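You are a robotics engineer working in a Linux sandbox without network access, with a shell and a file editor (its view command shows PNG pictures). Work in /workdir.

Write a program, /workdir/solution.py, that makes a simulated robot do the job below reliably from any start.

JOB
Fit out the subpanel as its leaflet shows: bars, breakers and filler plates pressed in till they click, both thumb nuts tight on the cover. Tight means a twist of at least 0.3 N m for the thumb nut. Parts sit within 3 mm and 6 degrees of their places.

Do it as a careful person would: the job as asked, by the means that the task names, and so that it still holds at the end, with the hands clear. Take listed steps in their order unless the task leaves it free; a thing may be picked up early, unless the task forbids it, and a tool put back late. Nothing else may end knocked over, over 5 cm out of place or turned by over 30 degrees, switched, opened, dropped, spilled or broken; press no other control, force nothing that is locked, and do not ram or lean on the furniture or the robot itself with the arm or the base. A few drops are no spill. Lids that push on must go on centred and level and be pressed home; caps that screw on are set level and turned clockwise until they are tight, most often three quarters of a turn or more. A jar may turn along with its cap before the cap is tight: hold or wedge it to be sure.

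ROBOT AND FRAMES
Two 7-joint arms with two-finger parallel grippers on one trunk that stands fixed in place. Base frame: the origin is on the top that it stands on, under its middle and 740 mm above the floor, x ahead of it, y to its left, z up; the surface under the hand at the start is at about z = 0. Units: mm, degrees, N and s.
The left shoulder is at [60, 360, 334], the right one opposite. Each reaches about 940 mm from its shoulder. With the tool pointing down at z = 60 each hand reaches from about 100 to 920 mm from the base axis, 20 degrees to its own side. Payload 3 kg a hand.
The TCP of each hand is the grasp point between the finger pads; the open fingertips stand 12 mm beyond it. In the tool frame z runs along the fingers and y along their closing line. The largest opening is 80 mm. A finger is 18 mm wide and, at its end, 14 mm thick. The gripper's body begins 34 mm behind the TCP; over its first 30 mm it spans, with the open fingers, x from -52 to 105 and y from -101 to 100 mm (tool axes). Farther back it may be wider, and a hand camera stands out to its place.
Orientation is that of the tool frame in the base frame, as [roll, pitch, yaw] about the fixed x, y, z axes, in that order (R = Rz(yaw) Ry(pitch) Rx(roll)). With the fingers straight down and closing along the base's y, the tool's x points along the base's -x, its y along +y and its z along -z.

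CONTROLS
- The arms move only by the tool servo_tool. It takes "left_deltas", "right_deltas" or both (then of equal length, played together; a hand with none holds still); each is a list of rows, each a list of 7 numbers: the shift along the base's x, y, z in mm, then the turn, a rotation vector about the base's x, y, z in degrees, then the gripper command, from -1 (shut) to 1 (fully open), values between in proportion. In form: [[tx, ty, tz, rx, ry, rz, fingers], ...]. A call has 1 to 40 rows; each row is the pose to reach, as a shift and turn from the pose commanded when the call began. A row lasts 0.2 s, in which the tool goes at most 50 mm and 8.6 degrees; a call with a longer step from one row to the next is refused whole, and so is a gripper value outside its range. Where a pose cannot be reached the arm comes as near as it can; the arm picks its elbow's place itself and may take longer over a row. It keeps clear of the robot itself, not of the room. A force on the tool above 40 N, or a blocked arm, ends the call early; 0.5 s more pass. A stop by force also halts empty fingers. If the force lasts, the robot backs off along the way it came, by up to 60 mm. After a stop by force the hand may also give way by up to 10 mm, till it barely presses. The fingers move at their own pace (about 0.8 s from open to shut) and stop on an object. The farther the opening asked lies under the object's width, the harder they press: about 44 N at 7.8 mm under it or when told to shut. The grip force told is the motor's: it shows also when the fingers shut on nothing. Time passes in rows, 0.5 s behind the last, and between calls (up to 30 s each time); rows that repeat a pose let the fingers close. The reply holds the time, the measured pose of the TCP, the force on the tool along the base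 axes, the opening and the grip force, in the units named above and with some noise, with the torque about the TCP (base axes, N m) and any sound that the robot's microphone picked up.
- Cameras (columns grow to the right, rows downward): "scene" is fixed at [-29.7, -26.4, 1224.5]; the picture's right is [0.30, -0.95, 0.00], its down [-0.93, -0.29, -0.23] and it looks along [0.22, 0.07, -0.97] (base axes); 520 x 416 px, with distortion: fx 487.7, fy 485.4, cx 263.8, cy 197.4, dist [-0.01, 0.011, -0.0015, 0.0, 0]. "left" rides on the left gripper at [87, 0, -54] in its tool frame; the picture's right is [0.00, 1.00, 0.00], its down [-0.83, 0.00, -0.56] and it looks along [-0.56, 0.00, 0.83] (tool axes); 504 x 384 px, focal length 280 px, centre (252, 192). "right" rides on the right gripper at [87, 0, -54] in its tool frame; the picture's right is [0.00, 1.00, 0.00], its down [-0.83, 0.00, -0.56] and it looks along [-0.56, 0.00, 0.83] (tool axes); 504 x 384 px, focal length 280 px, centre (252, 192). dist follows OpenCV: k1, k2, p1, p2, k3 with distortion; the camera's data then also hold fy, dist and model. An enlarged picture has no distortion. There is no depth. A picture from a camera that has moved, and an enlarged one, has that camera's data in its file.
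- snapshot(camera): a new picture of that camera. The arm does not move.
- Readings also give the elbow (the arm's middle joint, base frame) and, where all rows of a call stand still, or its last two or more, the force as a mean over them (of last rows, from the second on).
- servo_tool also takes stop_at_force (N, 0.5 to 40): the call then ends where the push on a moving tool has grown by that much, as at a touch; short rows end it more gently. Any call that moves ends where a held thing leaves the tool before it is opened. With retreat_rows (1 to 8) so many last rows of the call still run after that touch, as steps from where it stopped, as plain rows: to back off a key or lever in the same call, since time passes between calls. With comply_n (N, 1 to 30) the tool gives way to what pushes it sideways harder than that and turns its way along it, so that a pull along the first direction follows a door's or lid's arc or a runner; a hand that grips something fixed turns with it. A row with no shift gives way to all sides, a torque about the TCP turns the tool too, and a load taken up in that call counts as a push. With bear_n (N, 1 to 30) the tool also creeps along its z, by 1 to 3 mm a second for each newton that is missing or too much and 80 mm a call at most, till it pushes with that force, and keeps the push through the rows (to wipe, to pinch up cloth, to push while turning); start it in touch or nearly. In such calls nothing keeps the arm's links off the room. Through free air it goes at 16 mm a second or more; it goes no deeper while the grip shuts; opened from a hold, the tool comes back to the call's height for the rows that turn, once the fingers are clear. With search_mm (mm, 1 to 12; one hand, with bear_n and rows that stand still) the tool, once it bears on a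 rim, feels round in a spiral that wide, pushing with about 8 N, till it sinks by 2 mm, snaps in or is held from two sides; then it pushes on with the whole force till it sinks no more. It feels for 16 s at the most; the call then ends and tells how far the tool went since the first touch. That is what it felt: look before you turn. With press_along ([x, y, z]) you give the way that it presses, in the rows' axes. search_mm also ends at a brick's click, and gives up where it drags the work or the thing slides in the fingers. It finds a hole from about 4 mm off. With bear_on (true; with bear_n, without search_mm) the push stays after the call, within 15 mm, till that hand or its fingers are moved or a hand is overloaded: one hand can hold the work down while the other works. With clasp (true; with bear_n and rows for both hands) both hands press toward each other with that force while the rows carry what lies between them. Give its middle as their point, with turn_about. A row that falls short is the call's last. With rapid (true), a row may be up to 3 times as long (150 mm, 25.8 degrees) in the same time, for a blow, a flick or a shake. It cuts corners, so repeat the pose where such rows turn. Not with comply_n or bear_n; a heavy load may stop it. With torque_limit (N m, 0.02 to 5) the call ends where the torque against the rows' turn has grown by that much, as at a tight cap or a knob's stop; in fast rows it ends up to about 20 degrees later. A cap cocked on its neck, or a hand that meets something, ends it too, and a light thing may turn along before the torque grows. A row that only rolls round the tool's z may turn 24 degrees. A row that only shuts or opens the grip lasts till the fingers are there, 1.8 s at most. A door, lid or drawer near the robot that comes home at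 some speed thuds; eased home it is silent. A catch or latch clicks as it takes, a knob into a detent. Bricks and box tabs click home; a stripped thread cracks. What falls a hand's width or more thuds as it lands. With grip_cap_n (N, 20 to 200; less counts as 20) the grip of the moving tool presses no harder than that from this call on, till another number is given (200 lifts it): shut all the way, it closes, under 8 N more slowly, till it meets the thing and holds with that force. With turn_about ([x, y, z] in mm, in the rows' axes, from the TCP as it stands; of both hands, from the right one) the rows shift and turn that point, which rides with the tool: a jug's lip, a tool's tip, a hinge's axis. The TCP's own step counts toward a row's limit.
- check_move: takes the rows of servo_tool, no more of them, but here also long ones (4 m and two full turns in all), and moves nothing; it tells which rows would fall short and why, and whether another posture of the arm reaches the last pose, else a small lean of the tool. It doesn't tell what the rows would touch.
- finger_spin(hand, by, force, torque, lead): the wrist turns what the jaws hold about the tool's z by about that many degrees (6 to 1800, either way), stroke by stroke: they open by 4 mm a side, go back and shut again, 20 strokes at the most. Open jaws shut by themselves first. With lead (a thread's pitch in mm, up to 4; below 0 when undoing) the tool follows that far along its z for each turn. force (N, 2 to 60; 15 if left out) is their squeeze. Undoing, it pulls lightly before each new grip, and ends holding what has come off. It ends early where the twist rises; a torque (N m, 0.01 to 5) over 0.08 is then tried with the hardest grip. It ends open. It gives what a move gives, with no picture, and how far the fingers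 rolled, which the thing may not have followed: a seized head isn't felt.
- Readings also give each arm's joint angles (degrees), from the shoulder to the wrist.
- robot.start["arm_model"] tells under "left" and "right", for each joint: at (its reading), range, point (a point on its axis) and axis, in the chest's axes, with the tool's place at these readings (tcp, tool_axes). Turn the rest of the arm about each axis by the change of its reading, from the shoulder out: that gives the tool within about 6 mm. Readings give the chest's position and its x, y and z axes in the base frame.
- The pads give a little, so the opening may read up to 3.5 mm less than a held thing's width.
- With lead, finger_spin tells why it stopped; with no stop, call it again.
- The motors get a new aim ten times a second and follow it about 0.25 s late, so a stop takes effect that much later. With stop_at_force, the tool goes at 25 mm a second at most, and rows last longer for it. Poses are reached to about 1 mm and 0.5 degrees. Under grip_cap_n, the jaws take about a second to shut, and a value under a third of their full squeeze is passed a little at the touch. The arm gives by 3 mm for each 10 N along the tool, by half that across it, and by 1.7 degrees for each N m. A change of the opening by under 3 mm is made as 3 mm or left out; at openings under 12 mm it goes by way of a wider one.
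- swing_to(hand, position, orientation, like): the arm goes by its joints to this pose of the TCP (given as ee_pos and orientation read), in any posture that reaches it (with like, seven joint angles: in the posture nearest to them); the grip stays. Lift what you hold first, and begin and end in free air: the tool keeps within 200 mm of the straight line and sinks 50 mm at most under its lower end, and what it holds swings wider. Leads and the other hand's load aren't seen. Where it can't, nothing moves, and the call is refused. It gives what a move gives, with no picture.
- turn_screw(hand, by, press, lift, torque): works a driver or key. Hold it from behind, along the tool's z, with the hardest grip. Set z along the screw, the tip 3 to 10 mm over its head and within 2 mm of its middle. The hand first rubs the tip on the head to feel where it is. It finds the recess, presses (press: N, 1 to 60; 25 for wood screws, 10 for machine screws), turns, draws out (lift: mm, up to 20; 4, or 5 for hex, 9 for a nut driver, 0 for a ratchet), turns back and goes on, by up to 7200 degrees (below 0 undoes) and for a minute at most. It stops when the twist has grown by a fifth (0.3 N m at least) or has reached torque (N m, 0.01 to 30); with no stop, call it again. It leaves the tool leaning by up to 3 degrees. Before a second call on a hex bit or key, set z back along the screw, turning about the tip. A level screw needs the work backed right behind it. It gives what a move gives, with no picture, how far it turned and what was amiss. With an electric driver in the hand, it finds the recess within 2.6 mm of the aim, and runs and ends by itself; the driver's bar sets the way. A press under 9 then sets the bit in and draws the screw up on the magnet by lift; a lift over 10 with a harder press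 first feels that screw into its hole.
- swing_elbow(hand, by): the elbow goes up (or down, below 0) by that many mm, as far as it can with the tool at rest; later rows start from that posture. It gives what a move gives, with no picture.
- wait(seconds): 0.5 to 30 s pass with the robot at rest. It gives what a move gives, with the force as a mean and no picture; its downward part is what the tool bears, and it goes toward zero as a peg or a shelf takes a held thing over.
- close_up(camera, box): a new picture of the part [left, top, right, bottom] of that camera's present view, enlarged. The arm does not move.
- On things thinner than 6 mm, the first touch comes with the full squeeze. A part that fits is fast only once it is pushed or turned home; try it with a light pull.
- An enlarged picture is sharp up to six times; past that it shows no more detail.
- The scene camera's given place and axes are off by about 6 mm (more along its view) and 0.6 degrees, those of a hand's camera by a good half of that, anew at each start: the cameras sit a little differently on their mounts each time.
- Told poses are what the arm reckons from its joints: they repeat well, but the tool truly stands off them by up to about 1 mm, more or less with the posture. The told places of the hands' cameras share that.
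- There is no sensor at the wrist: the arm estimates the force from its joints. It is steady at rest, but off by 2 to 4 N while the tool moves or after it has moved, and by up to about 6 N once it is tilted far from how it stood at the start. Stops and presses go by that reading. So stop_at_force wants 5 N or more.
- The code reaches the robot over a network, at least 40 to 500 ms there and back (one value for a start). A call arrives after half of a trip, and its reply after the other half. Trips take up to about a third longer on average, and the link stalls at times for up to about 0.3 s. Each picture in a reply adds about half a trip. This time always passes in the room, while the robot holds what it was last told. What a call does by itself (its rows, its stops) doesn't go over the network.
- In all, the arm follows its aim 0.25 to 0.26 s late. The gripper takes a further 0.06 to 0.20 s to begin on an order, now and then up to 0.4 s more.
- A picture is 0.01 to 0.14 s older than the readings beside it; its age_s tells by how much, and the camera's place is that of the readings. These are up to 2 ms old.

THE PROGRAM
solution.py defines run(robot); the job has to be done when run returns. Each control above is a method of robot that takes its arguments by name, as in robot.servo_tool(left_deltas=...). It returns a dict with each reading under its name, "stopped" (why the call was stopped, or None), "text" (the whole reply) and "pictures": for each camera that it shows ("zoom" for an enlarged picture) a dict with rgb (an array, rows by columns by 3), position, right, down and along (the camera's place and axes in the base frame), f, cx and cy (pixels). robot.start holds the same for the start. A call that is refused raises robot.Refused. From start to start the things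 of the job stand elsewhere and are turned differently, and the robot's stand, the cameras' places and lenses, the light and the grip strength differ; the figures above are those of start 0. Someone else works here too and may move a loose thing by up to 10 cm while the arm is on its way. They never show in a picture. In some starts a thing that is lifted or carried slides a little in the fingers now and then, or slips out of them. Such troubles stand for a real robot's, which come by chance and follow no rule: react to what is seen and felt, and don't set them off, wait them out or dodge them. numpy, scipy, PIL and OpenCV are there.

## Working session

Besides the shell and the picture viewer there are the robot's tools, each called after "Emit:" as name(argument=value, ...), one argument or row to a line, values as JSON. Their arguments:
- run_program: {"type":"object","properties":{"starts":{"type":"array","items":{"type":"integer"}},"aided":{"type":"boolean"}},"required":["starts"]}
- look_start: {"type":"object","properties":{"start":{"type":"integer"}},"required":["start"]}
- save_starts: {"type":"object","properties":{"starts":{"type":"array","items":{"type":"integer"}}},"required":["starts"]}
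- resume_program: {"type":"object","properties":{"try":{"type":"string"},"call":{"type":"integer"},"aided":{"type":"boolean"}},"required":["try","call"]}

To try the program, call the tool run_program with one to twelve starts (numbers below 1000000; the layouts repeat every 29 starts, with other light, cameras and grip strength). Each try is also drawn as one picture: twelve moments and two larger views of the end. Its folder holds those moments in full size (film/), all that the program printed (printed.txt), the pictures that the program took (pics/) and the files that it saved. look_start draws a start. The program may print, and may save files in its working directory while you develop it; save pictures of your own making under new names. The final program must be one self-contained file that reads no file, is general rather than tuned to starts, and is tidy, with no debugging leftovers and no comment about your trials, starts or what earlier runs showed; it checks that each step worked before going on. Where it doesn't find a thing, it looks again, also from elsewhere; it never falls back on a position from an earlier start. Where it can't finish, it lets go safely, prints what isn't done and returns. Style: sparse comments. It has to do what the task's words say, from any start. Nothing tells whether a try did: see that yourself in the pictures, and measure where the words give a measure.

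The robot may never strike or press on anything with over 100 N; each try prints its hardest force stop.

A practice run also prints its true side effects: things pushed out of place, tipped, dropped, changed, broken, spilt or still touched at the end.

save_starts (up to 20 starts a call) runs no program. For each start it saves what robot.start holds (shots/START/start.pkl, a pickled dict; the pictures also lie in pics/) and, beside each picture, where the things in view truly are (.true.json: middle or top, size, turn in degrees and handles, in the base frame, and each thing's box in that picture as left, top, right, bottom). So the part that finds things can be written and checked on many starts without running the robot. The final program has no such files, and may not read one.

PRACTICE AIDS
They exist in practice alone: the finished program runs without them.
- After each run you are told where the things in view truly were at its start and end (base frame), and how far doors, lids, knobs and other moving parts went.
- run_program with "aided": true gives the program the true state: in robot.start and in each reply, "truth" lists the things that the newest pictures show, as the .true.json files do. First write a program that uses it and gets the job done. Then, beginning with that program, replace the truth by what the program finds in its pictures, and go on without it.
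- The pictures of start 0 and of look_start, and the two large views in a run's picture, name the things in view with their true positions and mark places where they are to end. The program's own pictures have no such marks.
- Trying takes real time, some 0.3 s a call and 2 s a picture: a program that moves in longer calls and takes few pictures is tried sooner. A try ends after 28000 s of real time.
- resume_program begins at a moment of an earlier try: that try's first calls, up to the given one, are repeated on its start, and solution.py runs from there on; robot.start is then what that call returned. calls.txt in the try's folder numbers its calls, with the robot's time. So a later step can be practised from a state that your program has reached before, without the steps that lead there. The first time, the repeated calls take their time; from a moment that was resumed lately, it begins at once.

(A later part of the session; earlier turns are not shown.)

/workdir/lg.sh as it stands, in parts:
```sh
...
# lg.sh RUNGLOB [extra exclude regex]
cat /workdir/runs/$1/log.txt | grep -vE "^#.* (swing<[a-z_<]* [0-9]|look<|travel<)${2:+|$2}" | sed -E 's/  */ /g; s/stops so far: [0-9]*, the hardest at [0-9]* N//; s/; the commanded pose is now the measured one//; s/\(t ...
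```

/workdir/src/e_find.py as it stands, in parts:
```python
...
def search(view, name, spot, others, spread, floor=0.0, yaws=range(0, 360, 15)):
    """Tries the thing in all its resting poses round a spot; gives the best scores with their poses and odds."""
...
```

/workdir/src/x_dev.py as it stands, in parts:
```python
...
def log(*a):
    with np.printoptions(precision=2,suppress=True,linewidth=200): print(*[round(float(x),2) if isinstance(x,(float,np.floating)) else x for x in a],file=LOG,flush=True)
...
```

```bash
cd /workdir && cat src/j_hands.py src/k_job.py
```

```text
# ---------------------------------------------------------------- handling parts

class Handler(Room):
    """Picks parts up, passes them from hand to hand, slides them and sets them down."""

    def hover(self, arm, tool):
        joints, cost = approaches(arm, tool[None])
        if np.isinf(cost[0]):
            raise Setback(f"the {arm.hand} arm cannot reach there")
        pose = above(standoff(tool), HOVER)
        if max(apart(arm.pose, pose)) > 12 or arm.move(pose, 10, hold=1):
            arm.travel(pose, joints[0])

    @contextlib.contextmanager
    def working(self, arm, tool):
        """Brings the hand above a tool pose, and back up afterwards; a pose that fails is liked less from then on."""
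        try:
            self.hover(arm, tool)
            with arm.dip():
                yield
        except Setback:
            arm.failed.append(tool)
            raise

    def confirm(self, arm, part):
        """Looks at a loose part again and notes its pose; forgets the part if it is gone."""
        view, before = arm.look(part.middle, 2 * part.shape.radius + 50), part.pose
        if part.kind == "cover":
            pose, share = fit(part, [view], self.others(part), reaches=(6, 4, 2.5, 1.5, 1))
            found = share > 0.4 and part.at(pose)
        else:
            found = locate(view, [part.name], part.middle, self.others(part), 30, part.pose)
        if not found:
            self.forget(part)
            raise Setback(f"the {part.name} is not where it was")
        part.pose, part.trust = nearest_twin(found, before), found.trust
        if max(apart(before, part.pose)) > 8:
            raise Setback(f"the {part.name} lies differently")

    def check_load(self, arm):
        if arm.load and arm.width < 4:
            part, arm.load = arm.held, None
            self.doubts.append(part.middle)
            raise Setback(f"the {part.name} slipped out of the fingers")

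    def gauge(self, arm):
        """Measures how the load sits in the fingers; tells whether it could."""
        self.check_load(arm)
        view = arm.look(arm.held.middle, 1.6 * arm.load.shape.radius + 30)
        tool = view.fingers.pose

        def trial(sink, pitch, x, slack=(20, 0.5, 20, 0.3, 20, 0.1)):
            part = arm.load.at(above(tool, -sink) @ shift(x) @ turn(Y, pitch) @ arm.load.pose)
            part.pose, part.trust = fit(part, [view], self.things, slack, (4, 3, 2, 1.2, 0.8), tool)
            return part

        trials = [trial(0, 0, 0, (1, 0.5, 0.3, 0.3, 0.1, 0.1))]
        if trials[0].trust < 0.8:
            slides = (*itertools.product((0, 8), (0, -10, 10, -20, 20), (0,)), (0, 0, -5), (0, 0, 5), (-7, 0, 0))
            trials += [trial(*slide) for slide in slides]
        best = max(trials, key=lambda part: part.trust + agreement(view, part, self.things)[0] / 2 + 0.12 * (part is trials[0]))
        if best.trust > 0.55:
            arm.load.pose = inverse(tool) @ best.pose
        arm.grasp = Grasp(inverse(arm.load.pose), arm.grasp.width, sure=best.trust > 0.55)
        return arm.grasp.sure

    def seize(self, arm, part, grasp):
        """Shuts the jaws and makes the part the arm's load, if it is then felt and seen between them."""
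        opening = arm.opening
        arm.grip(0)
        arm.load, arm.grasp = part.at(inverse(grasp.pose)), grasp
        if not (grasp.width - 6 < arm.width < grasp.width + 4 and self.gauge(arm)):
            arm.load = None
            arm.grip(opening)
        return bool(arm.load)

    def release(self, arm, spare=14):
        part, arm.load = arm.held, None
        arm.grip(arm.width + spare)
        return part

    def pick(self, hold, part):
        arm, grasp = hold.arm, hold.grasp
        with self.working(arm, hold.pose @ grasp.pose):
            arm.grip(80)
            self.confirm(arm, part)
            tool = squared(part) @ grasp.pose
            arm.grip(grasp.opening(16))
            stopped = arm.feel(above(standoff(tool), 60)) or arm.feel(standoff(tool), 4, hold=1)
            if not stopped and max(apart(arm.pose, tool)) > 0.5:
                arm.feel(tool, 2)
            self.things.remove(part)
            if stopped or not self.seize(arm, part, grasp):
                self.doubts.append(part.middle)
                raise Setback(f"the {part.name} was missed")
        self.gauge(arm)

    def drag(self, part, press, pose):
        arm = press.arm
        with self.working(arm, press.pose @ press.grasp.pose):
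            arm.grip(80)
            self.confirm(arm, part)
            tool = squared(part) @ press.grasp.pose
            arm.grip(press.grasp.width)
            if arm.feel(above(tool, 8)) or not arm.feel(above(tool, -6), 1.5, 7):
                self.doubts.append(part.middle)
                raise Setback(f"the {part.name} was missed")
            arm.move(above(pose @ press.grasp.pose, arm.pose[2, 3] - tool[2, 3]), 6, bear_n=10, press_along=[0, 0, -1])
            part.pose = above(arm.pose, tool[2, 3] - arm.pose[2, 3]) @ inverse(tool) @ part.pose
        arm.grip(80)
        self.confirm(arm, part)

    def free_spots(self, part):
        """Places on the bench in front of both arms, those with the most room for the part first."""
        grid = np.array(list(itertools.product(range(240, 601, 20), range(-340, 401, 20), [12.0])))
        room = np.min([thing.distance(grid) for thing in self.others(BENCH)], 0)
        merit = np.minimum(room, max(110, part.shape.radius)) - np.linalg.norm(grid[:, :2] - (420, -120), axis=1) / 12
        found = []
        for spot in grid[np.argsort(-merit)][:400]:
            if all(np.linalg.norm(spot - other) > 70 for other in found):
                found.append(spot)
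        return found

    def hand_over(self, giver, grasp):
        taker = giver.other
        for offer, wait in itertools.islice(meetings(giver, grasp, (380, self.panel.middle[1] - 300)), 4):
            with contextlib.suppress(Setback):
                giver.travel(*offer)
                taker.travel(*wait, alone=False)
                break
            self.check_load(giver)
        else:
            raise Setback("the hands cannot meet")
        self.gauge(giver)
        taker.grip(80)
        part = giver.held
        view = taker.look(part.middle, 2 * part.shape.radius + 20)
        around = [Thing("hand", giver.pose, gripper(round(giver.width))), *self.things]
        pose, share = fit(part, [view], around, (3, 3, 0.1, 0.05, 0.05, 0.3), (5, 4, 2.5, 1.5, 1), part.pose @ grasp.pose)
        tool = (pose if share > 0.4 else part.pose) @ grasp.pose
        if elbow_room(giver.grasp, grasp) < 2:
            raise Setback(f"the {part.name} has slid in the fingers")
        taker.grip(grasp.opening(20))
        stopped = taker.feel(tool @ shift(z=-40)) or taker.feel(tool, 3)
        if stopped or not self.seize(taker, part, grasp):
            taker.move(tool @ shift(z=-70), 10)
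            raise Setback(f"the {part.name} was not passed over")
        self.release(giver)
        giver.move(giver.pose @ shift(z=-70), 12)
        self.gauge(taker)

    def set_down(self, arm, pose):
        with self.working(arm, pose @ inverse(arm.load.pose)):
            self.gauge(arm)
            arm.feel(above(pose @ inverse(arm.load.pose), 16), hold=1)
            sure = self.gauge(arm)
            arm.feel(above(pose @ inverse(arm.load.pose), -1.5), 1.5, 7)
            if sure and arm.held.pose[2, 3] > pose[2, 3] + 11:
                raise Setback("something lies where the part was to go")
            arm.ease()
            part = self.release(arm).at(pose)
            self.things.append(part)
            arm.move(standoff(arm.pose), 5)
        arm.grip(80)
        self.confirm(arm, part)


# ---------------------------------------------------------------- the job

# The leaflet's steps: each part, and where it goes in the subpanel's frame.
STEPS = [("white bar", (-HOLDER_X, HOLDER_Y, HOLDER_Z)),
         ("green bar", (HOLDER_X, HOLDER_Y, HOLDER_Z)),
         ("main breaker", (SLOTS[:2].mean(), ROW_Y, PLATE_Z)),
         *[(f"{colour} breaker", (x, ROW_Y, PLATE_Z)) for colour, x in zip(("red", "blue", "blue", "yellow", "red", "blue"), SLOTS[2:])],
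         ("cover", (0, 0, RIM_Z + 1)),
         *[("thumb nut", (x, STUD_Y, RIM_Z + 4)) for x in (-STUD_X, STUD_X)],
         *[("filler plate", (x, ROW_Y, RIM_Z - 3.5)) for x in SLOTS[8:]]]
LEAD_IN = {"bar": 14, "breaker": 17, "cover": 28, "nut": 22, "plate": 12}
TIGHT, THREAD = 0.6, 1.0


class Fitter(Handler):
    """Works through the leaflet."""

    def __init__(self, robot):
        super().__init__(robot, [name for name, _ in STEPS])
        self.faults = []

    def puts(self, part, place, choices):
        """The ways in which an arm can put the part in its place with one of these grasps."""
        seats = twins(part.at(self.panel.pose @ shift(*place)))
        return holds(self.arms, [(seat, grasp) for grasp in choices if can_seat(part, grasp) for seat in seats], self.things, 6, 0.2)

    def sight_panel(self, arm, place):
        """The subpanel's pose as this arm sees it from where it stands."""
        view = arm.look(apply(self.panel.pose, place), 200)
        pose, share = fit(self.panel, [view], self.others(self.panel) + [arm.held], (3, 3, 0.3, 0.02, 0.02, 0.3),
                          (4, 3, 2, 1.2, 0.8), self.panel.pose @ shift(*place))
        return pose if share > 0.45 else self.panel.pose

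    def aim(self, arm, target):
        """The tool pose that brings the load to the target, as it now sits in the fingers."""
        self.gauge(arm)
        if not can_seat(arm.load, arm.grasp):
            raise Setback(f"the {arm.load.name} has slid in the fingers")
        return target @ inverse(arm.load.pose)

    def press_home(self, arm, tool):
        arm.clicked = False
        arm.feel(above(tool, -3), 1, 7)
        if arm.pose[2, 3] > tool[2, 3] + 4:
            arm.bear(20, search_mm=3)
        if not arm.clicked and arm.pose[2, 3] < tool[2, 3] + 4:
            arm.bear(30)
            if not arm.clicked:
                arm.feel(above(arm.pose, -2), 0.5, 6, hold=2)
        arm.ease()
        if not arm.clicked:
            raise Setback(f"the {arm.load.name} did not click")

    def lay_on(self, arm, tool):
        arm.feel(above(tool, -3), 1, 7)
        if arm.pose[2, 3] > tool[2, 3] + 4:
            arm.bear(12, search_mm=4)
        arm.ease()
        if arm.pose[2, 3] > tool[2, 3] + 4:
            raise Setback("the cover did not go over the studs")

    def screw_on(self, arm, tool):
        arm.feel(above(tool, 5), 0.5, 6)
        arm.bear(10, search_mm=3)
        arm.move(stepped(arm.pose, np.r_[0, 0, 0, -90 * Z]), 16, bear_n=6, turn_about=(arm.held.middle - arm.pose[:3, 3]).tolist())
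        arm.ease()
        self.gauge(arm)
        if arm.held.pose[2, 3] > STUD_TOP - 5:
            raise Setback("the thumb nut did not go onto its stud")
        arm.load, tight = None, 0
        for _ in range(12):
            told = arm.call("finger_spin", hand=arm.hand, by=1800, force=35, torque=TIGHT, lead=THREAD)["text"]
            arm.opening = arm.width
            if re.search("(on|hold) nothing", told):
                self.doubts.append(tool[:3, 3])
                raise Setback("the thumb nut came off its stud")
            tight += bool(re.search("twist at the wrist rose|turns too hard", told))
            if tight == 2:
                return
        self.faults.append("a thumb nut was not felt to get tight")

    def seat(self, put, place):
        arm, part, kind = put.arm, put.arm.load, put.arm.load.kind
        with self.working(arm, put.pose @ inverse(arm.load.pose)):
            self.aim(arm, put.pose)
            panel = self.sight_panel(arm, place)
            target = panel @ inverse(self.panel.pose) @ put.pose
            aside = shift(*3 * panel[:3, 0] * (kind in ("breaker", "plate")))
            for height in (75, LEAD_IN[kind] + 5):
                arm.feel(above(aside @ target @ inverse(arm.load.pose), height), hold=1)
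            tool = self.aim(arm, target)
            arm.feel(above(tool, LEAD_IN[kind]), 2, 15, hold=2)
            if arm.pose[2, 3] > tool[2, 3] + LEAD_IN[kind] + 8:
                raise Setback(f"something is in the way of the {arm.load.name}")
            {"cover": self.lay_on, "nut": self.screw_on}.get(kind, self.press_home)(arm, tool)
            if arm.load:
                self.release(arm, 8)
            self.panel.shape = self.panel.shape.joined(part.shape, place)
            self.wanted[part.name] -= 1

    def next_moves(self, name, arm, grasp, puts):
        """How many more grasps the part needs before it goes in, and the one that puts it in, if that is the next."""
        for put in puts:
            if put.arm is arm and put.grasp is grasp:
                return 0, put
        if stands_it_up(name, grasp):
            return 1, None
        for least in (12, 7, 3) if not name.endswith("breaker") else ():
            for put in puts:
                if put.arm is not arm and elbow_room(grasp, put.grasp) > least:
                    return 1.6 - least / 20, put
        return 2, None

    def best_pick(self, part, puts):
        picks = holds(self.arms, [(squared(part), grasp) for grasp in grasps(part.name)], self.others(part), 16, 2.5)
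        for pick in picks if puts else ():
            moves, put = self.next_moves(part.name, pick.arm, pick.grasp, puts)
            pick.cost += 5 * moves + (put or puts[0]).cost
        return min(picks, key=COST, default=None)

    def restage(self, arm, puts):
        """Sets the load down so that the next grasp is as good as can be."""
        part, upright, spots = arm.load, stands_it_up(arm.load.name, arm.grasp), self.free_spots(arm.load)
        rests = [rest for rest, _ in RESTS.get(part.kind, [(np.eye(4), 1)]) if np.abs(rest).max(0).min() > 0.97]
        as_held, found = DOWN @ part.pose, []
        for rest in [*rests, as_held]:
            if found and (upright or rest is as_held):
                break
            poses = [squared(part.at(settled(part.shape, twin @ shift(*-part.shape.middle)))) for twin in twins(part.at(rest))[:2]]
            if rest is as_held:
                poses = [max(above(rest, 14), settled(part.shape, rest), key=lambda pose: pose[2, 3])]
            poses = np.array([shift(*spot[:2]) @ turn(Z, yaw) @ pose for spot in spots for yaw in range(0, 360, 30) for pose in poses])
            poses = poses[gaps(poses, part.shape, self.others(BENCH)) > 12][:120]
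            for drop in holds([arm], [(pose, arm.grasp) for pose in poses], self.things, 14, -1)[:10 if upright else 5]:
                pick = self.best_pick(part.at(drop.pose), puts)
                drop.cost += (pick.cost if pick else 50) + apart(arm.held.pose, drop.pose)[1] / 200
                found.append(drop)
        if not found:
            raise Setback(f"no place to set the {part.name} down")
        self.set_down(arm, min(found, key=COST).pose)

    def fetch(self, name, puts):
        """Picks up a part of this name, or else slides one to where it can be picked up, or else clears its neighbour away."""
        parts = self.named(name)
        picks = [(pick, part) for part in parts if (pick := self.best_pick(part, puts))]
        if picks:
            return self.pick(*min(picks, key=lambda choice: choice[0].cost))
        for part in parts:
            if way := best_drag(self.arms, part, self.others(part)):
                return self.drag(part, *way)
        for other in sorted(self.named(*KEY_PAINTS), key=lambda other: np.linalg.norm(other.middle - parts[0].middle))[:4]:
            if pick := self.best_pick(other, []):
                return self.pick(pick, other)
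        raise Setback(f"no way to get hold of the {name}")

    def advance(self, name, place):
        """Makes the next move toward putting a part in its place."""
        arm = next((arm for arm in self.arms if arm.load), None)
        if arm:
            self.check_load(arm)
            if arm.load.name != name:
                return self.restage(arm, [])
        puts = self.puts(Thing(name, np.eye(4)), place, grasps(name) + ([arm.grasp] if arm else []))
        if not arm:
            self.account(name)
            return self.fetch(name, puts)
        moves, put = self.next_moves(name, arm, arm.grasp, puts)
        if not put or len(arm.failed) % 3 == 2:
            self.restage(arm, puts)
        elif moves:
            self.hand_over(arm, put.grasp)
        else:
            self.seat(put, place)

    def put_in(self, name, place):
        count, trouble = self.wanted[name], "it took too many moves"
        for arm in self.arms:
            arm.failed.clear()
        for _ in range(30):
            try:
                self.advance(name, place)
            except Setback as setback:
                trouble = setback
            if self.wanted[name] < count:
                return
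        raise Setback(trouble)

    def stand_back(self):
        for arm in self.arms:
            with contextlib.suppress(Setback):
                self.check_load(arm)
                if arm.load:
                    self.restage(arm, [])
        for arm in self.arms * 2:
            with contextlib.suppress(Setback):
                arm.park()


def run(robot):
    fitter, steps = Fitter(robot), list(STEPS)
    try:
        fitter.get_bearings()
        while steps:
            fitter.put_in(*steps[0])
            steps.pop(0)
    except Setback as setback:
        fitter.faults.append(f"{setback}, so these are not fitted: {', '.join(name for name, _ in steps)}")
    fitter.stand_back()
    print(f"Not done: {'; '.join(fitter.faults)}." if fitter.faults else "The subpanel is fitted out.")
```

```bash
cd /workdir && cat src/x_dev.py build.sh lg2.sh ed.py tmp/t16.py
```

```text
import time, pickle, traceback, sys
LOG=open('log.txt','w')
def log(*a):
    with np.printoptions(precision=2,suppress=True,linewidth=200): print(*[round(float(x),2) if isinstance(x,(float,np.floating)) else x for x in a],file=LOG,flush=True)
def v6(T): return between(np.eye(4),T)
PICS=open('pics.pkl','wb'); TRUTH={}; NCALL=[0]
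NAMES={'white neutral bar':'white bar','green ground bar':'green bar','white main breaker':'main breaker','subpanel cover':'cover','cover rest':'rest','subpanel leaflet':'leaflet'}
_call=Arm.call
def _logged(s,control,**a):
    NCALL[0]+=1
    who='<'.join(f.name for f in traceback.extract_stack()[-2:-5:-1])
    try: r=_call(s,control,**a); NCALL[0]+='left the tool' in (r['stopped'] or '')
    except Setback as e:
        log('#',NCALL[0],s.hand[0],who,'REFUSED',e,s.joints.tolist(),np.round(a.get('like',0),1).tolist(),s.other.joints.tolist()); raise
    if control in('snapshot','close_up'):
        TRUTH['last']=r.get('truth',[])
        pickle.dump(dict(n=NCALL[0],who=who,hand=s.hand,truth=TRUTH['last'],error=s.eye.error,bench=s.eye.bench,width=s.width,joints=s.joints,things=[(t.name,t.pose,t.shape.blocks if t.name=='panel' else None) for t in s.things[5:]],load=s.load and (s.load.name,s.load.pose)),PICS); PICS.flush()
        for t in r.get('truth',[]): TRUTH[(NAMES.get(t['name'],t['name']),tuple(t['centre']))]=t
        log('#',NCALL[0],s.hand[0],who,control)
    else:
        ex=[l for l in r['text'].split('\n') if l and not l.startswith(('t:','left_','right_','chest','left joints','right joints'))]
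        log('#',NCALL[0],s.hand[0],who,r.get('t'),s.reading('ee_pos'),'F',s.reading('wrist_force'),'w',s.width,{k:v for k,v in a.items() if not k.endswith('deltas') and k not in('hand','position','orientation','like')} or '',*ex)
    return r
Arm.call=_logged
def spy(owner,name,show):
    f=getattr(owner,name) if owner else globals()[name]
    def g(*a,**k):
        t=time.process_time(); r=f(*a,**k); log('  ',name,f'{time.process_time()-t:.1f}s',*show(r,*a)); return r
    if owner: setattr(owner,name,g)
    else: globals()[name]=g
def th(t): return (t.name,t.middle,'z',t.pose[:3,2],'x',t.pose[:3,0],t.trust) if t else (None,)
spy(None,'locate',lambda r,v,n,s,*a:(n,np.array(s),'->',*th(r)))
spy(Room,'best_fit',lambda r,*a:th(r))
spy(Room,'calibrate',lambda r,s,arm:(v6(arm.eye.error),v6(s.panel.pose)))
def dump(room,f='world.pkl'):
    pickle.dump(dict(things=[(t.name,t.pose,t.shape.blocks if t.name=="panel" else None) for t in room.things[5:]],wanted=room.wanted,doubts=room.doubts,eyes=[(a.eye.error,a.eye.bench) for a in room.arms],loads=[a.load and (a.load.name,a.load.pose,a.grasp.width) for a in room.arms],truth=TRUTH),open(f,'wb'))
def audit(room):
    seen=set()
    for t in room.things[6:]:
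        c=[(np.linalg.norm((t.middle-k[1])[:2]),k) for k in TRUTH if k!='last' and k[0]==t.name]
        d,k=min(c) if c else (999,None)
        tilt=np.degrees(np.arccos(np.clip(t.pose[2,2],-1,1)))
        if d<15: seen.add(k)
        if t.name!='leaflet': log('AUDIT','ok' if d<6 and abs(tilt-TRUTH[k]['tilt'])<3 else 'BAD',t.name,t.middle,d,tilt,k and TRUTH[k]['tilt'],t.trust)
    for k in TRUTH:
        if k!='last' and k[0] in KEY_PAINTS and k not in seen: log('AUDIT MISSED',k)
_fit=fit; SHARES=[]
def fit(*a,**k):
    r=_fit(*a,**k); SHARES.append(r[1]); return r
_gauge=Handler.gauge
def gauge(s,arm): SHARES.clear(); return _gauge(s,arm)
Handler.gauge=gauge
spy(Handler,'gauge',lambda r,s,arm:(r,SHARES[0],max(SHARES),*(gr(arm.grasp)[1:] if arm.load else ())))
spy(Fitter,'sight_panel',lambda r,s,arm,*a:(SHARES[-1],between(s.panel.pose,r)))
_route=Arm.route
def route(s,goal):
    try: return _route(s,goal)
    except Setback: log('NOROUTE',s.hand,s.joints.tolist(),goal.round(1).tolist(),s.other.joints.tolist()); raise
Arm.route=route
def restore(room,w):
    room.things+=[Thing(n,p,f and Shape(*f) or None) for n,p,f in w['things']]; room.panel=room.named('panel')[0]
    if 'wanted' in w: room.wanted=w['wanted']; room.doubts=w.get('doubts',[])
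    for a,(e,b),l in zip(room.arms,w['eyes'],w['loads']): a.eye.error=e; a.eye.bench=b; a.load=l and Thing(*l[:2]); a.grasp=l and Grasp(inverse(l[1]),l[2]); a.opening=0 if l else a.width
def pre(owner,name,show):
    f=getattr(owner,name)
    def g(*a,**k):
        log('>>',name,*show(*a)); return f(*a,**k)
    setattr(owner,name,g)
def gr(g): return (g.width,g.pose[:3,3],g.pose[:3,2])
pre(Handler,'pick',lambda s,h,p:(p.name,p.middle,h.arm.hand,h.cost,*gr(h.grasp)))
pre(Handler,'hand_over',lambda s,a,g:gr(g))
pre(Handler,'set_down',lambda s,a,p:(p[:3,3],p[:3,2]))
pre(Fitter,'seat',lambda s,p,pl:(p.arm.load.name,p.arm.hand,p.cost,(p.pose@p.grasp.pose)[:3,0]))
pre(Handler,'drag',lambda s,p,h,q:(p.name,p.middle,h.arm.hand,h.cost,between(h.pose,q),*gr(h.grasp)))
pre(Room,'take_stock',lambda s,p,*a:(np.array(p[:2]),list(s.missing()) if len(s.missing())<3 else ''))
pre(Fitter,'put_in',lambda s,n,p:(n,'call',NCALL[0],'t',s.left.readings['t']))
_adv=Fitter.advance
def advance(s,*a):
    try: return _adv(s,*a)
    except Setback as e: log('SETBACK',NCALL[0],e); raise
    finally: dump(s,f'w{NCALL[0]}.pkl')
Fitter.advance=advance
_gb=Room.get_bearings
def get_bearings(s): _gb(s); audit(s) if TRUTH.get('last') else 0; dump(s); dump(s,f'w{NCALL[0]}.pkl')
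Room.get_bearings=get_bearings
_run=run
def run(robot):
    try: _run(robot)
    except Exception: log('CRASH',*[l for l in traceback.format_exc().split('\n') if '~~' not in l][-6:]); print('CRASH')
    log('END cpu',time.process_time(),'calls',NCALL[0])
_init=Room.__init__
def init(s,robot,*a):
    if robot.start['t']>0:
        s0=pickle.load(open('/workdir/shots/0/start.pkl','rb')); robot.start['pictures']=s0['pictures']; robot.start.setdefault('arm_model',s0['arm_model'])
    _init(s,robot,*a)
Room.__init__=init
def resume(run,n):
    NCALL[0]=n; w=pickle.load(open(f'/workdir/runs/{run}/w{n}.pkl','rb'))
    Room.get_bearings=lambda s:restore(s,w); del STEPS[:14-sum(w['wanted'].values())]
#!/bin/bash
# build.sh            -> final solution.py ; build.sh dev [exp.py] -> with logging (+ experiment's run())
cd /workdir
if [ "$1" = dev ]; then cat src/[a-w]_*.py src/x_dev.py $2 > solution.py; else cat src/[a-w]_*.py > solution.py; fi
python3 -m py_compile solution.py && wc -l solution.py
#!/bin/bash
X='move<grip|^#[^a-z]* [lr] move<[a-z_<]* [^a-z]*F[^a-z]*w [0-9.]* *(\{.stop_at_force.: [0-9]*\})? *(stops so far: [0-9]*, the hardest at [0-9]* N)?$|find_large|AUDIT ok|sight_panel|ease|  off|as much as was asked|calibrate'
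W=${W:-190} ./lg.sh "$1" "$X${2:+|$2}" | uniq
def sub(p,*pairs):
    import glob
    p=glob.glob('/workdir/src/'+p+'_*.py')[0] if len(p)==1 else p
    s=open(p).read()
    for a,b in zip(pairs[::2],pairs[1::2]):
        if isinstance(a,tuple):
            assert s.count(a[0])==1,(p,a,s.count(a[0])); i=s.index(a[0]); j=s.index(a[1],i+1) if a[1] else len(s); s=s[:i]+b+s[j:]
        else:
            assert s.count(a)==1,(p,a,s.count(a)); s=s.replace(a,b)
    open(p,'w').write(s)
from ds import *
from multiprocessing import Pool
def work(run):
    T,E,w=world(run); room=Fitter(Fake(0)); room.things+=T; room.panel=T[0]; out=[run[-3:]]
    for name,place in STEPS:
        parts=room.named(name); t=time.time()
        if not parts: continue
        ok=[p for p in parts if room.best_pick(p,[])]
        if not ok:
            way=best_drag(room.arms,parts[0],room.others(parts[0]))
            out.append(f'{name} {parts[0].middle[:2].round()} '+(f'{way[0].arm.hand[0]} w{way[0].grasp.width:.0f} lean{leans((way[0].pose@way[0].grasp.pose)[None])[0]:.0f} {(parts[0].at(way[1]).middle-parts[0].middle)[:2].round()} {between(way[0].pose,way[1])[5]:.0f}' if way else 'NONE')+f' {time.time()-t:.0f}s |')
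        room.things.remove((ok or parts)[0])
    return ' '.join(out)
if __name__=='__main__':
    with Pool(2) as p: print('\n'.join(p.map(work,sorted(sum([glob.glob('/workdir/runs/'+a) for a in sys.argv[1:]],[])))))
```

```bash
cd /workdir && cat lg.sh && cat > sm.py <<'EOF'
#!/usr/bin/env python3
"""sm.py RUNGLOB : compact summary of a run's logs"""
import sys,glob,re,os
for d in sorted(glob.glob('/workdir/runs/'+sys.argv[1]),key=lambda d:(d.split('_')[0],int(d.split('start')[-1]))):
    if not os.path.exists(d+'/log.txt'): continue
    L=open(d+'/log.txt').read().split('\n'); out=[]; t=0; hard=0
    for l in L:
        m=re.match(r'# \d+ [lr] \S+ ([\d.]+) ',l)
        if m: t=float(m[1])
        m=re.search(r'hardest at (\d+)',l)
        if m and int(m[1])>hard:
            hard=int(m[1])
            if hard>38: out.append(f'[{hard}N@{l.split()[1]}]')
        if l.startswith('>> put_in'):
            m=re.match(r'>> put_in (.*) call (\d+)',l); out.append('| '+''.join(w[0] for w in m[1].split()).upper()+m[2])
        elif l.startswith('>> '):
            k={'pick':'p','hand_over':'h','set_down':'d','seat':'s','drag':'G','take_stock':'.'}.get(l.split()[1],'?')
            if out and re.fullmatch(r'[phdsG.?]+',out[-1]): out[-1]+=k
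            else: out.append(k)
        elif l.startswith('SETBACK'): out.append('<'+re.sub(r'the (\w+ )?(bar|breaker|nut|plate|cover) ','',l[8:])[:44]+'>')
        elif l.startswith(('CRASH','AUDIT BAD','AUDIT MISSED')): out.append('\n    '+l[:400]+'\n   ')
        elif l.startswith('END'): out.append(l)
    p=open(d+'/printed.txt').read().strip().split('\n') if os.path.exists(d+'/printed.txt') else ['']
    s=' '.join(out); W=int(os.environ.get('W',900))
    print(os.path.basename(d),f't={t:.0f}',s if len(s)<W else s[:W*2//3]+' ... '+s[-W//3:],'::',p[-1][:110])
EOF
chmod +x sm.py; ./build.sh dev
```

```text
#!/bin/bash
# lg.sh RUNGLOB [extra exclude regex]
cat /workdir/runs/$1/log.txt | grep -vE "^#.* (swing<[a-z_<]* [0-9]|look<|travel<)${2:+|$2}" | sed -E 's/  */ /g; s/stops so far: [0-9]*, the hardest at [0-9]* N//; s/; the commanded pose is now the measured one//; s/\(the readings are from after the stop\)//; s/\[ /[/g' | cut -c1-${W:-260}
1825 solution.py
```

Emit:
run_program(
  starts=[0,4,13,5],
  aided=true,
)

```text
start 0: the program ran to its end; ended at 2605 s after 1055 calls; force stops 0; side effects: none; picture: runs/024_start0/film.png
truly, at the start (base frame, mm): subpanel cover middle [277.0, 601.0, 22.0], turned -58.0 degrees; white neutral bar middle [461.0, -9.0, 7.0], turned 71.0 degrees; green ground bar middle [247.0, -35.0, 7.0], turned 33.0 degrees; white main breaker middle [454.0, -308.0, 25.0], turned 40.0 degrees; red breaker middle [111.0, 35.0, 12.0], turned -62.0 degrees; blue breaker middle [145.0, 169.0, 35.0], turned 157.0 degrees; blue breaker middle [316.0, -134.0, 12.0], turned 99.0 degrees; yellow breaker middle [564.0, 4.0, 12.0], turned 96.0 degrees; red breaker middle [565.0, -130.0, 12.0], turned -36.0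 degrees; blue breaker middle [122.0, -76.0, 12.0], turned -119.0 degrees; filler plate middle [458.0, -213.0, 11.0], turned 49.0 degrees; filler plate middle [271.0, -222.0, 11.0], turned -73.0 degrees; thumb nut middle [216.0, 134.0, 9.0], turned -91.0 degrees; thumb nut middle [460.0, 166.0, 9.0], turned 9.0 degrees; subpanel leaflet middle [652.0, 275.0, 133.0], turned -91.0 degrees; cover rest middle [310.0, 521.0, 9.0], turned -70.0 degrees
truly, at the end (base frame, mm): subpanel cover middle [325.0, 201.0, 75.0], turned -90.0 degrees; white main breaker middle [353.0, 302.0, 52.0], turned -91.0 degrees; red breaker middle [353.0, 162.0, 51.0], turned -90.0 degrees; blue breaker middle [353.0, 238.0, 51.0], turned -90.0 degrees; blue breaker middle [353.0, 212.0, 51.0], turned -90.0 degrees; yellow breaker middle [353.0, 187.0, 51.0], turned -90.0 degrees; red breaker middle [353.0, 263.0, 51.0], turned -90.0 degrees; blue breaker middle [353.0, 137.0, 51.0], turned -90.0 degrees; filler plate middle [352.0, 86.0, 69.0], turned 90.0 degrees; filler plate middle [353.0, 112.0, 69.0], turned -90.0 degrees; thumb nut middle [305.0, 49.0, 74.0], turned 133.0 degrees; thumb nut middle [305.0, 351.0, 74.0], turned -21.0 degrees
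The subpanel is fitted out.

start 4: the program ran to its end; ended at 3359 s after 1357 calls; force stops 3, the hardest at 40 N; side effects: none; picture: runs/024_start4/film.png
truly, at the start (base frame, mm): subpanel cover middle [416.0, 434.0, 27.0], turned 168.0 degrees; white neutral bar middle [518.0, 28.0, 12.0], turned -82.0 degrees; green ground bar middle [450.0, -84.0, 12.0], turned -100.0 degrees; white main breaker middle [291.0, -327.0, 25.0], turned -42.0 degrees; red breaker middle [129.0, -96.0, 12.0], turned 129.0 degrees; blue breaker middle [652.0, -248.0, 12.0], turned 42.0 degrees; blue breaker middle [540.0, -208.0, 12.0], turned -44.0 degrees; yellow breaker middle [466.0, -374.0, 12.0], turned 40.0 degrees; red breaker middle [447.0, -181.0, 12.0], turned 112.0 degrees; blue breaker middle [271.0, -532.0, 12.0], turned -172.0 degrees; filler plate middle [367.0, -228.0, 11.0], turned 14.0 degrees; filler plate middle [83.0, -189.0, 11.0], turned -6.0 degrees; thumb nut middle [442.0, 56.0, 9.0], turned -144.0 degrees; thumb nut middle [451.0, 190.0, 9.0], turned 29.0 degrees; subpanel leaflet middle [664.0, 40.0, 133.0], turned -90.0 degrees; cover rest middle [387.0, 345.0, 9.0], turned -106.0 degrees
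truly, at the end (base frame, mm): subpanel cover middle [325.0, 2.0, 75.0], turned -90.0 degrees; white neutral bar middle [273.0, 66.0, 42.0], turned -90.0 degrees; green ground bar middle [273.0, -66.0, 42.0], turned 90.0 degrees; white main breaker middle [353.0, 102.0, 51.0], turned -90.0 degrees; red breaker middle [353.0, -38.0, 51.0], turned -90.0 degrees; blue breaker middle [353.0, 38.0, 52.0], turned -90.0 degrees; blue breaker middle [353.0, 13.0, 51.0], turned -90.0 degrees; yellow breaker middle [353.0, -13.0, 51.0], turned -90.0 degrees; red breaker middle [353.0, 63.0, 51.0], turned -90.0 degrees; blue breaker middle [353.0, -63.0, 51.0], turned -90.0 degrees; filler plate middle [353.0, -113.0, 69.0], turned 90.0 degrees; filler plate middle [353.0, -88.0, 69.0], turned 90.0 degrees; thumb nut middle [305.0, -151.0, 74.0], turned -154.0 degrees; thumb nut middle [305.0, 151.0, 74.0], turned -1.0 degrees
The subpanel is fitted out.

start 13: the program ran to its end; ended at 953 s after 507 calls; force stops 0; side effects: none; picture: runs/024_start13/film.png
truly, at the start (base frame, mm): subpanel cover middle [331.0, 298.0, 29.0], turned -14.0 degrees; white neutral bar middle [500.0, -41.0, 7.0], turned 15.0 degrees; green ground bar middle [240.0, -279.0, 7.0], turned -66.0 degrees; white main breaker middle [527.0, -438.0, 25.0], turned -52.0 degrees; red breaker middle [508.0, -146.0, 12.0], turned 27.0 degrees; blue breaker middle [173.0, -469.0, 12.0], turned -128.0 degrees; blue breaker middle [400.0, -458.0, 12.0], turned -118.0 degrees; yellow breaker middle [359.0, -220.0, 12.0], turned -46.0 degrees; red breaker middle [355.0, -329.0, 12.0], turned -36.0 degrees; blue breaker middle [584.0, -269.0, 12.0], turned -112.0 degrees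; filler plate middle [61.0, -152.0, 11.0], turned 112.0 degrees; filler plate middle [131.0, -50.0, 11.0], turned -135.0 degrees; thumb nut middle [476.0, 48.0, 9.0], turned -98.0 degrees; thumb nut middle [453.0, 138.0, 9.0], turned -16.0 degrees; subpanel leaflet middle [670.0, 31.0, 133.0], turned -90.0 degrees; manifold leaflet middle [886.0, 30.0, 133.0], turned 90.0 degrees
truly, at the end (base frame, mm): subpanel cover middle [331.0, 298.0, 29.0], turned -14.0 degrees; white neutral bar middle [479.0, -323.0, 12.0], turned 60.0 degrees; green ground bar middle [240.0, -279.0, 7.0], turned -66.0 degrees; white main breaker middle [527.0, -438.0, 25.0], turned -52.0 degrees; red breaker middle [508.0, -146.0, 12.0], turned 27.0 degrees; blue breaker middle [400.0, -458.0, 12.0], turned -118.0 degrees; yellow breaker middle [359.0, -220.0, 12.0], turned -46.0 degrees; red breaker middle [355.0, -329.0, 12.0], turned -36.0 degrees; blue breaker middle [584.0, -269.0, 12.0], turned -112.0 degrees; filler plate middle [61.0, -152.0, 11.0], turned 112.0 degrees; filler plate middle [131.0, -50.0, 11.0], turned -135.0 degrees; thumb nut middle [476.0, 48.0, 9.0], turned -98.0 degrees; thumb nut middle [453.0, 138.0, 9.0], turned -16.0 degrees
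Not done: the white bar lies differently, so these are not fitted: white bar, green bar, main breaker, red breaker, blue breaker, blue breaker, yellow breaker, red breaker, blue breaker, cover, thumb nut, thumb nut, filler plate, filler plate.

start 5: the program ran to its end; ended at 2209 s after 1308 calls; force stops 11, the hardest at 50 N; side effects: none; picture: runs/024_start5/film.png
truly, at the start (base frame, mm): subpanel cover middle [393.0, 627.0, 24.0], turned -105.0 degrees; white neutral bar middle [441.0, 271.0, 8.0], turned -73.0 degrees; green ground bar middle [501.0, 35.0, 7.0], turned -174.0 degrees; white main breaker middle [605.0, -58.0, 25.0], turned -44.0 degrees; red breaker middle [178.0, -209.0, 12.0], turned -82.0 degrees; blue breaker middle [358.0, -128.0, 12.0], turned -83.0 degrees; blue breaker middle [319.0, 8.0, 35.0], turned 102.0 degrees; yellow breaker middle [461.0, -263.0, 12.0], turned -173.0 degrees; red breaker middle [268.0, -324.0, 12.0], turned 53.0 degrees; blue breaker middle [468.0, -94.0, 12.0], turned 83.0 degrees; thumb nut middle [471.0, 148.0, 9.0], turned 161.0 degrees; thumb nut middle [503.0, 309.0, 9.0], turned 60.0 degrees; subpanel leaflet middle [659.0, 289.0, 133.0], turned -90.0 degrees; cover rest middle [389.0, 525.0, 9.0], turned -104.0 degrees
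truly, at the end (base frame, mm): subpanel cover middle [393.0, 627.0, 24.0], turned -105.0 degrees; white neutral bar middle [467.0, 321.0, 7.0], turned -103.0 degrees; green ground bar middle [501.0, 35.0, 7.0], turned -174.0 degrees; white main breaker middle [605.0, -58.0, 25.0], turned -44.0 degrees; blue breaker middle [358.0, -128.0, 12.0], turned -83.0 degrees; blue breaker middle [319.0, 8.0, 35.0], turned 102.0 degrees; yellow breaker middle [461.0, -263.0, 12.0], turned -173.0 degrees; red breaker middle [268.0, -324.0, 12.0], turned 53.0 degrees; blue breaker middle [468.0, -94.0, 12.0], turned 83.0 degrees; thumb nut middle [471.0, 148.0, 9.0], turned 161.0 degrees; thumb nut middle [503.0, 309.0, 9.0], turned 60.0 degrees
Not done: the white bar was missed, so these are not fitted: white bar, green bar, main breaker, red breaker, blue breaker, blue breaker, yellow breaker, red breaker, blue breaker, cover, thumb nut, thumb nut, filler plate, filler plate.
```

```bash
cd /workdir && W=1500 ./sm.py '024*'
```

```text
024_start0 t=2605 ........ | WB132 phs | GB186 phs | MB235 p <247 was missed> .p <265 slipped out of the fingers> .pdps | RB318 pdps | BB370 ps | BB399 pdps | YB451 pdpdps | RB525 pdpdps | BB599 pdpd <641 the left arm did not get through: stoppe> <641 slipped out of the fingers> .pdps | C704 p <717 was missed> .pdps | TN786 pdps | TN848 p <861 was missed> .pdps | FP929 ps <952 has slid in the fingers> dps <987 has slid in the fingers> d <998 lies differently> ps | FP1025 ps END cpu 299.04 calls 1055 :: The subpanel is fitted out.
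024_start4 t=3359 ........ 
    AUDIT BAD green bar [450.5  -73.85  12.  ] 10.16 0.0 0 0.36
    | WB148 G <163 lies differently> G <175 lies differently> G <187 lies differently> G <198 lies differently> G [40N@205] <210 lies differently> GG <232 is not where it was> .G <255 lies differently> GG <277 lies differently> pdps <318 has slid in the fingers> dps | GB354 G <365 lies differently> ps | MB390 pd <416 is not where it was> .ps | RB444 pdpdpd <515 is not where it was> .ps | BB545 p <558 slipped out of the fingers> ...pdpd <623 is not where it was> .ps | BB652 pd <677 is not where it was> .ps | YB707 pd <731 is not where it was> .ps | RB760 pdpdpdps <854 the right arm did not get through: stopp> <854 slipped out of the fingers> .ps | BB885 pdpd <937 is not where it was> .ps | C965 ps <985 the left arm found no way> s | TN998 ps | TN1038 pdp <1068 the left arm found no way> ps | FP1096 pd <1109 no clear way for the right arm> d <1109 no clear way for the right arm> dps <1144 has slid in the fingers> dps <1176 has slid in the fingers> d <1180 the right arm found no way> d <1192 lies differently> ps | FP1216 pdps <1262 has slid in the fingers> d <1273 lies differently> ps <1289 the right arm did not get through: stop> <1289 slipped out of the fingers> .ps <1313 has slid in the fingers> d <1324 lies differently> ps END cpu 448.83 calls 1357 :: The subpanel is fitted out.
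024_start5 t=2209 ................. 
    AUDIT BAD white bar [440.07 271.4    7.41] 1.01 102.0 96 0.51
    
    AUDIT MISSED ('blue breaker', (319.0, 8.0, 35.0))
    | WB188 Gp [47N@206] <207 was missed> .....p <251 was missed> .....p <286 was missed> .....p <327 was missed> ....p <357 was missed> .....p [49N@397] <398 was missed> .....p <435 was missed> .....p <475 was missed> .....p <511 was missed> .....p [50N@552] <553 was missed> .....p <590 was missed> .....p <631 was missed> .....p <671 was missed> .....p <708 was missed> .....p <750 was missed> .....p <791 was missed> .....p <827 was missed> .....p <866 was missed> .....p <908 was missed> .....p <949 was missed> .....p <986 was missed> .....p <1023 was missed> .....p <1067 was missed> .....p <1109 was missed> .....p <1148 was missed> .....p <1185 was missed> .....p <1231 was missed> .....p <1271 was missed> .....p <1306 was missed> END cpu 868.14 calls 1308 :: Not done: the white bar was missed, so these are not fitted: white bar, green bar, main breaker, red breaker, 
024_start13 t=953 ........ | WB163 phd <206 lies differently> pdpdps <271 has slid in the fingers> dpdps <324 has slid in the fingers> dpd <358 something lies where the part was to go> d <369 lies differently> G <380 lies differently> p <384 lies differently> pd <411 lies differently> pdpdpdpd END cpu 232.85 calls 507 :: Not done: the white bar lies differently, so these are not fitted: white bar, green bar, main breaker, red bre
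```

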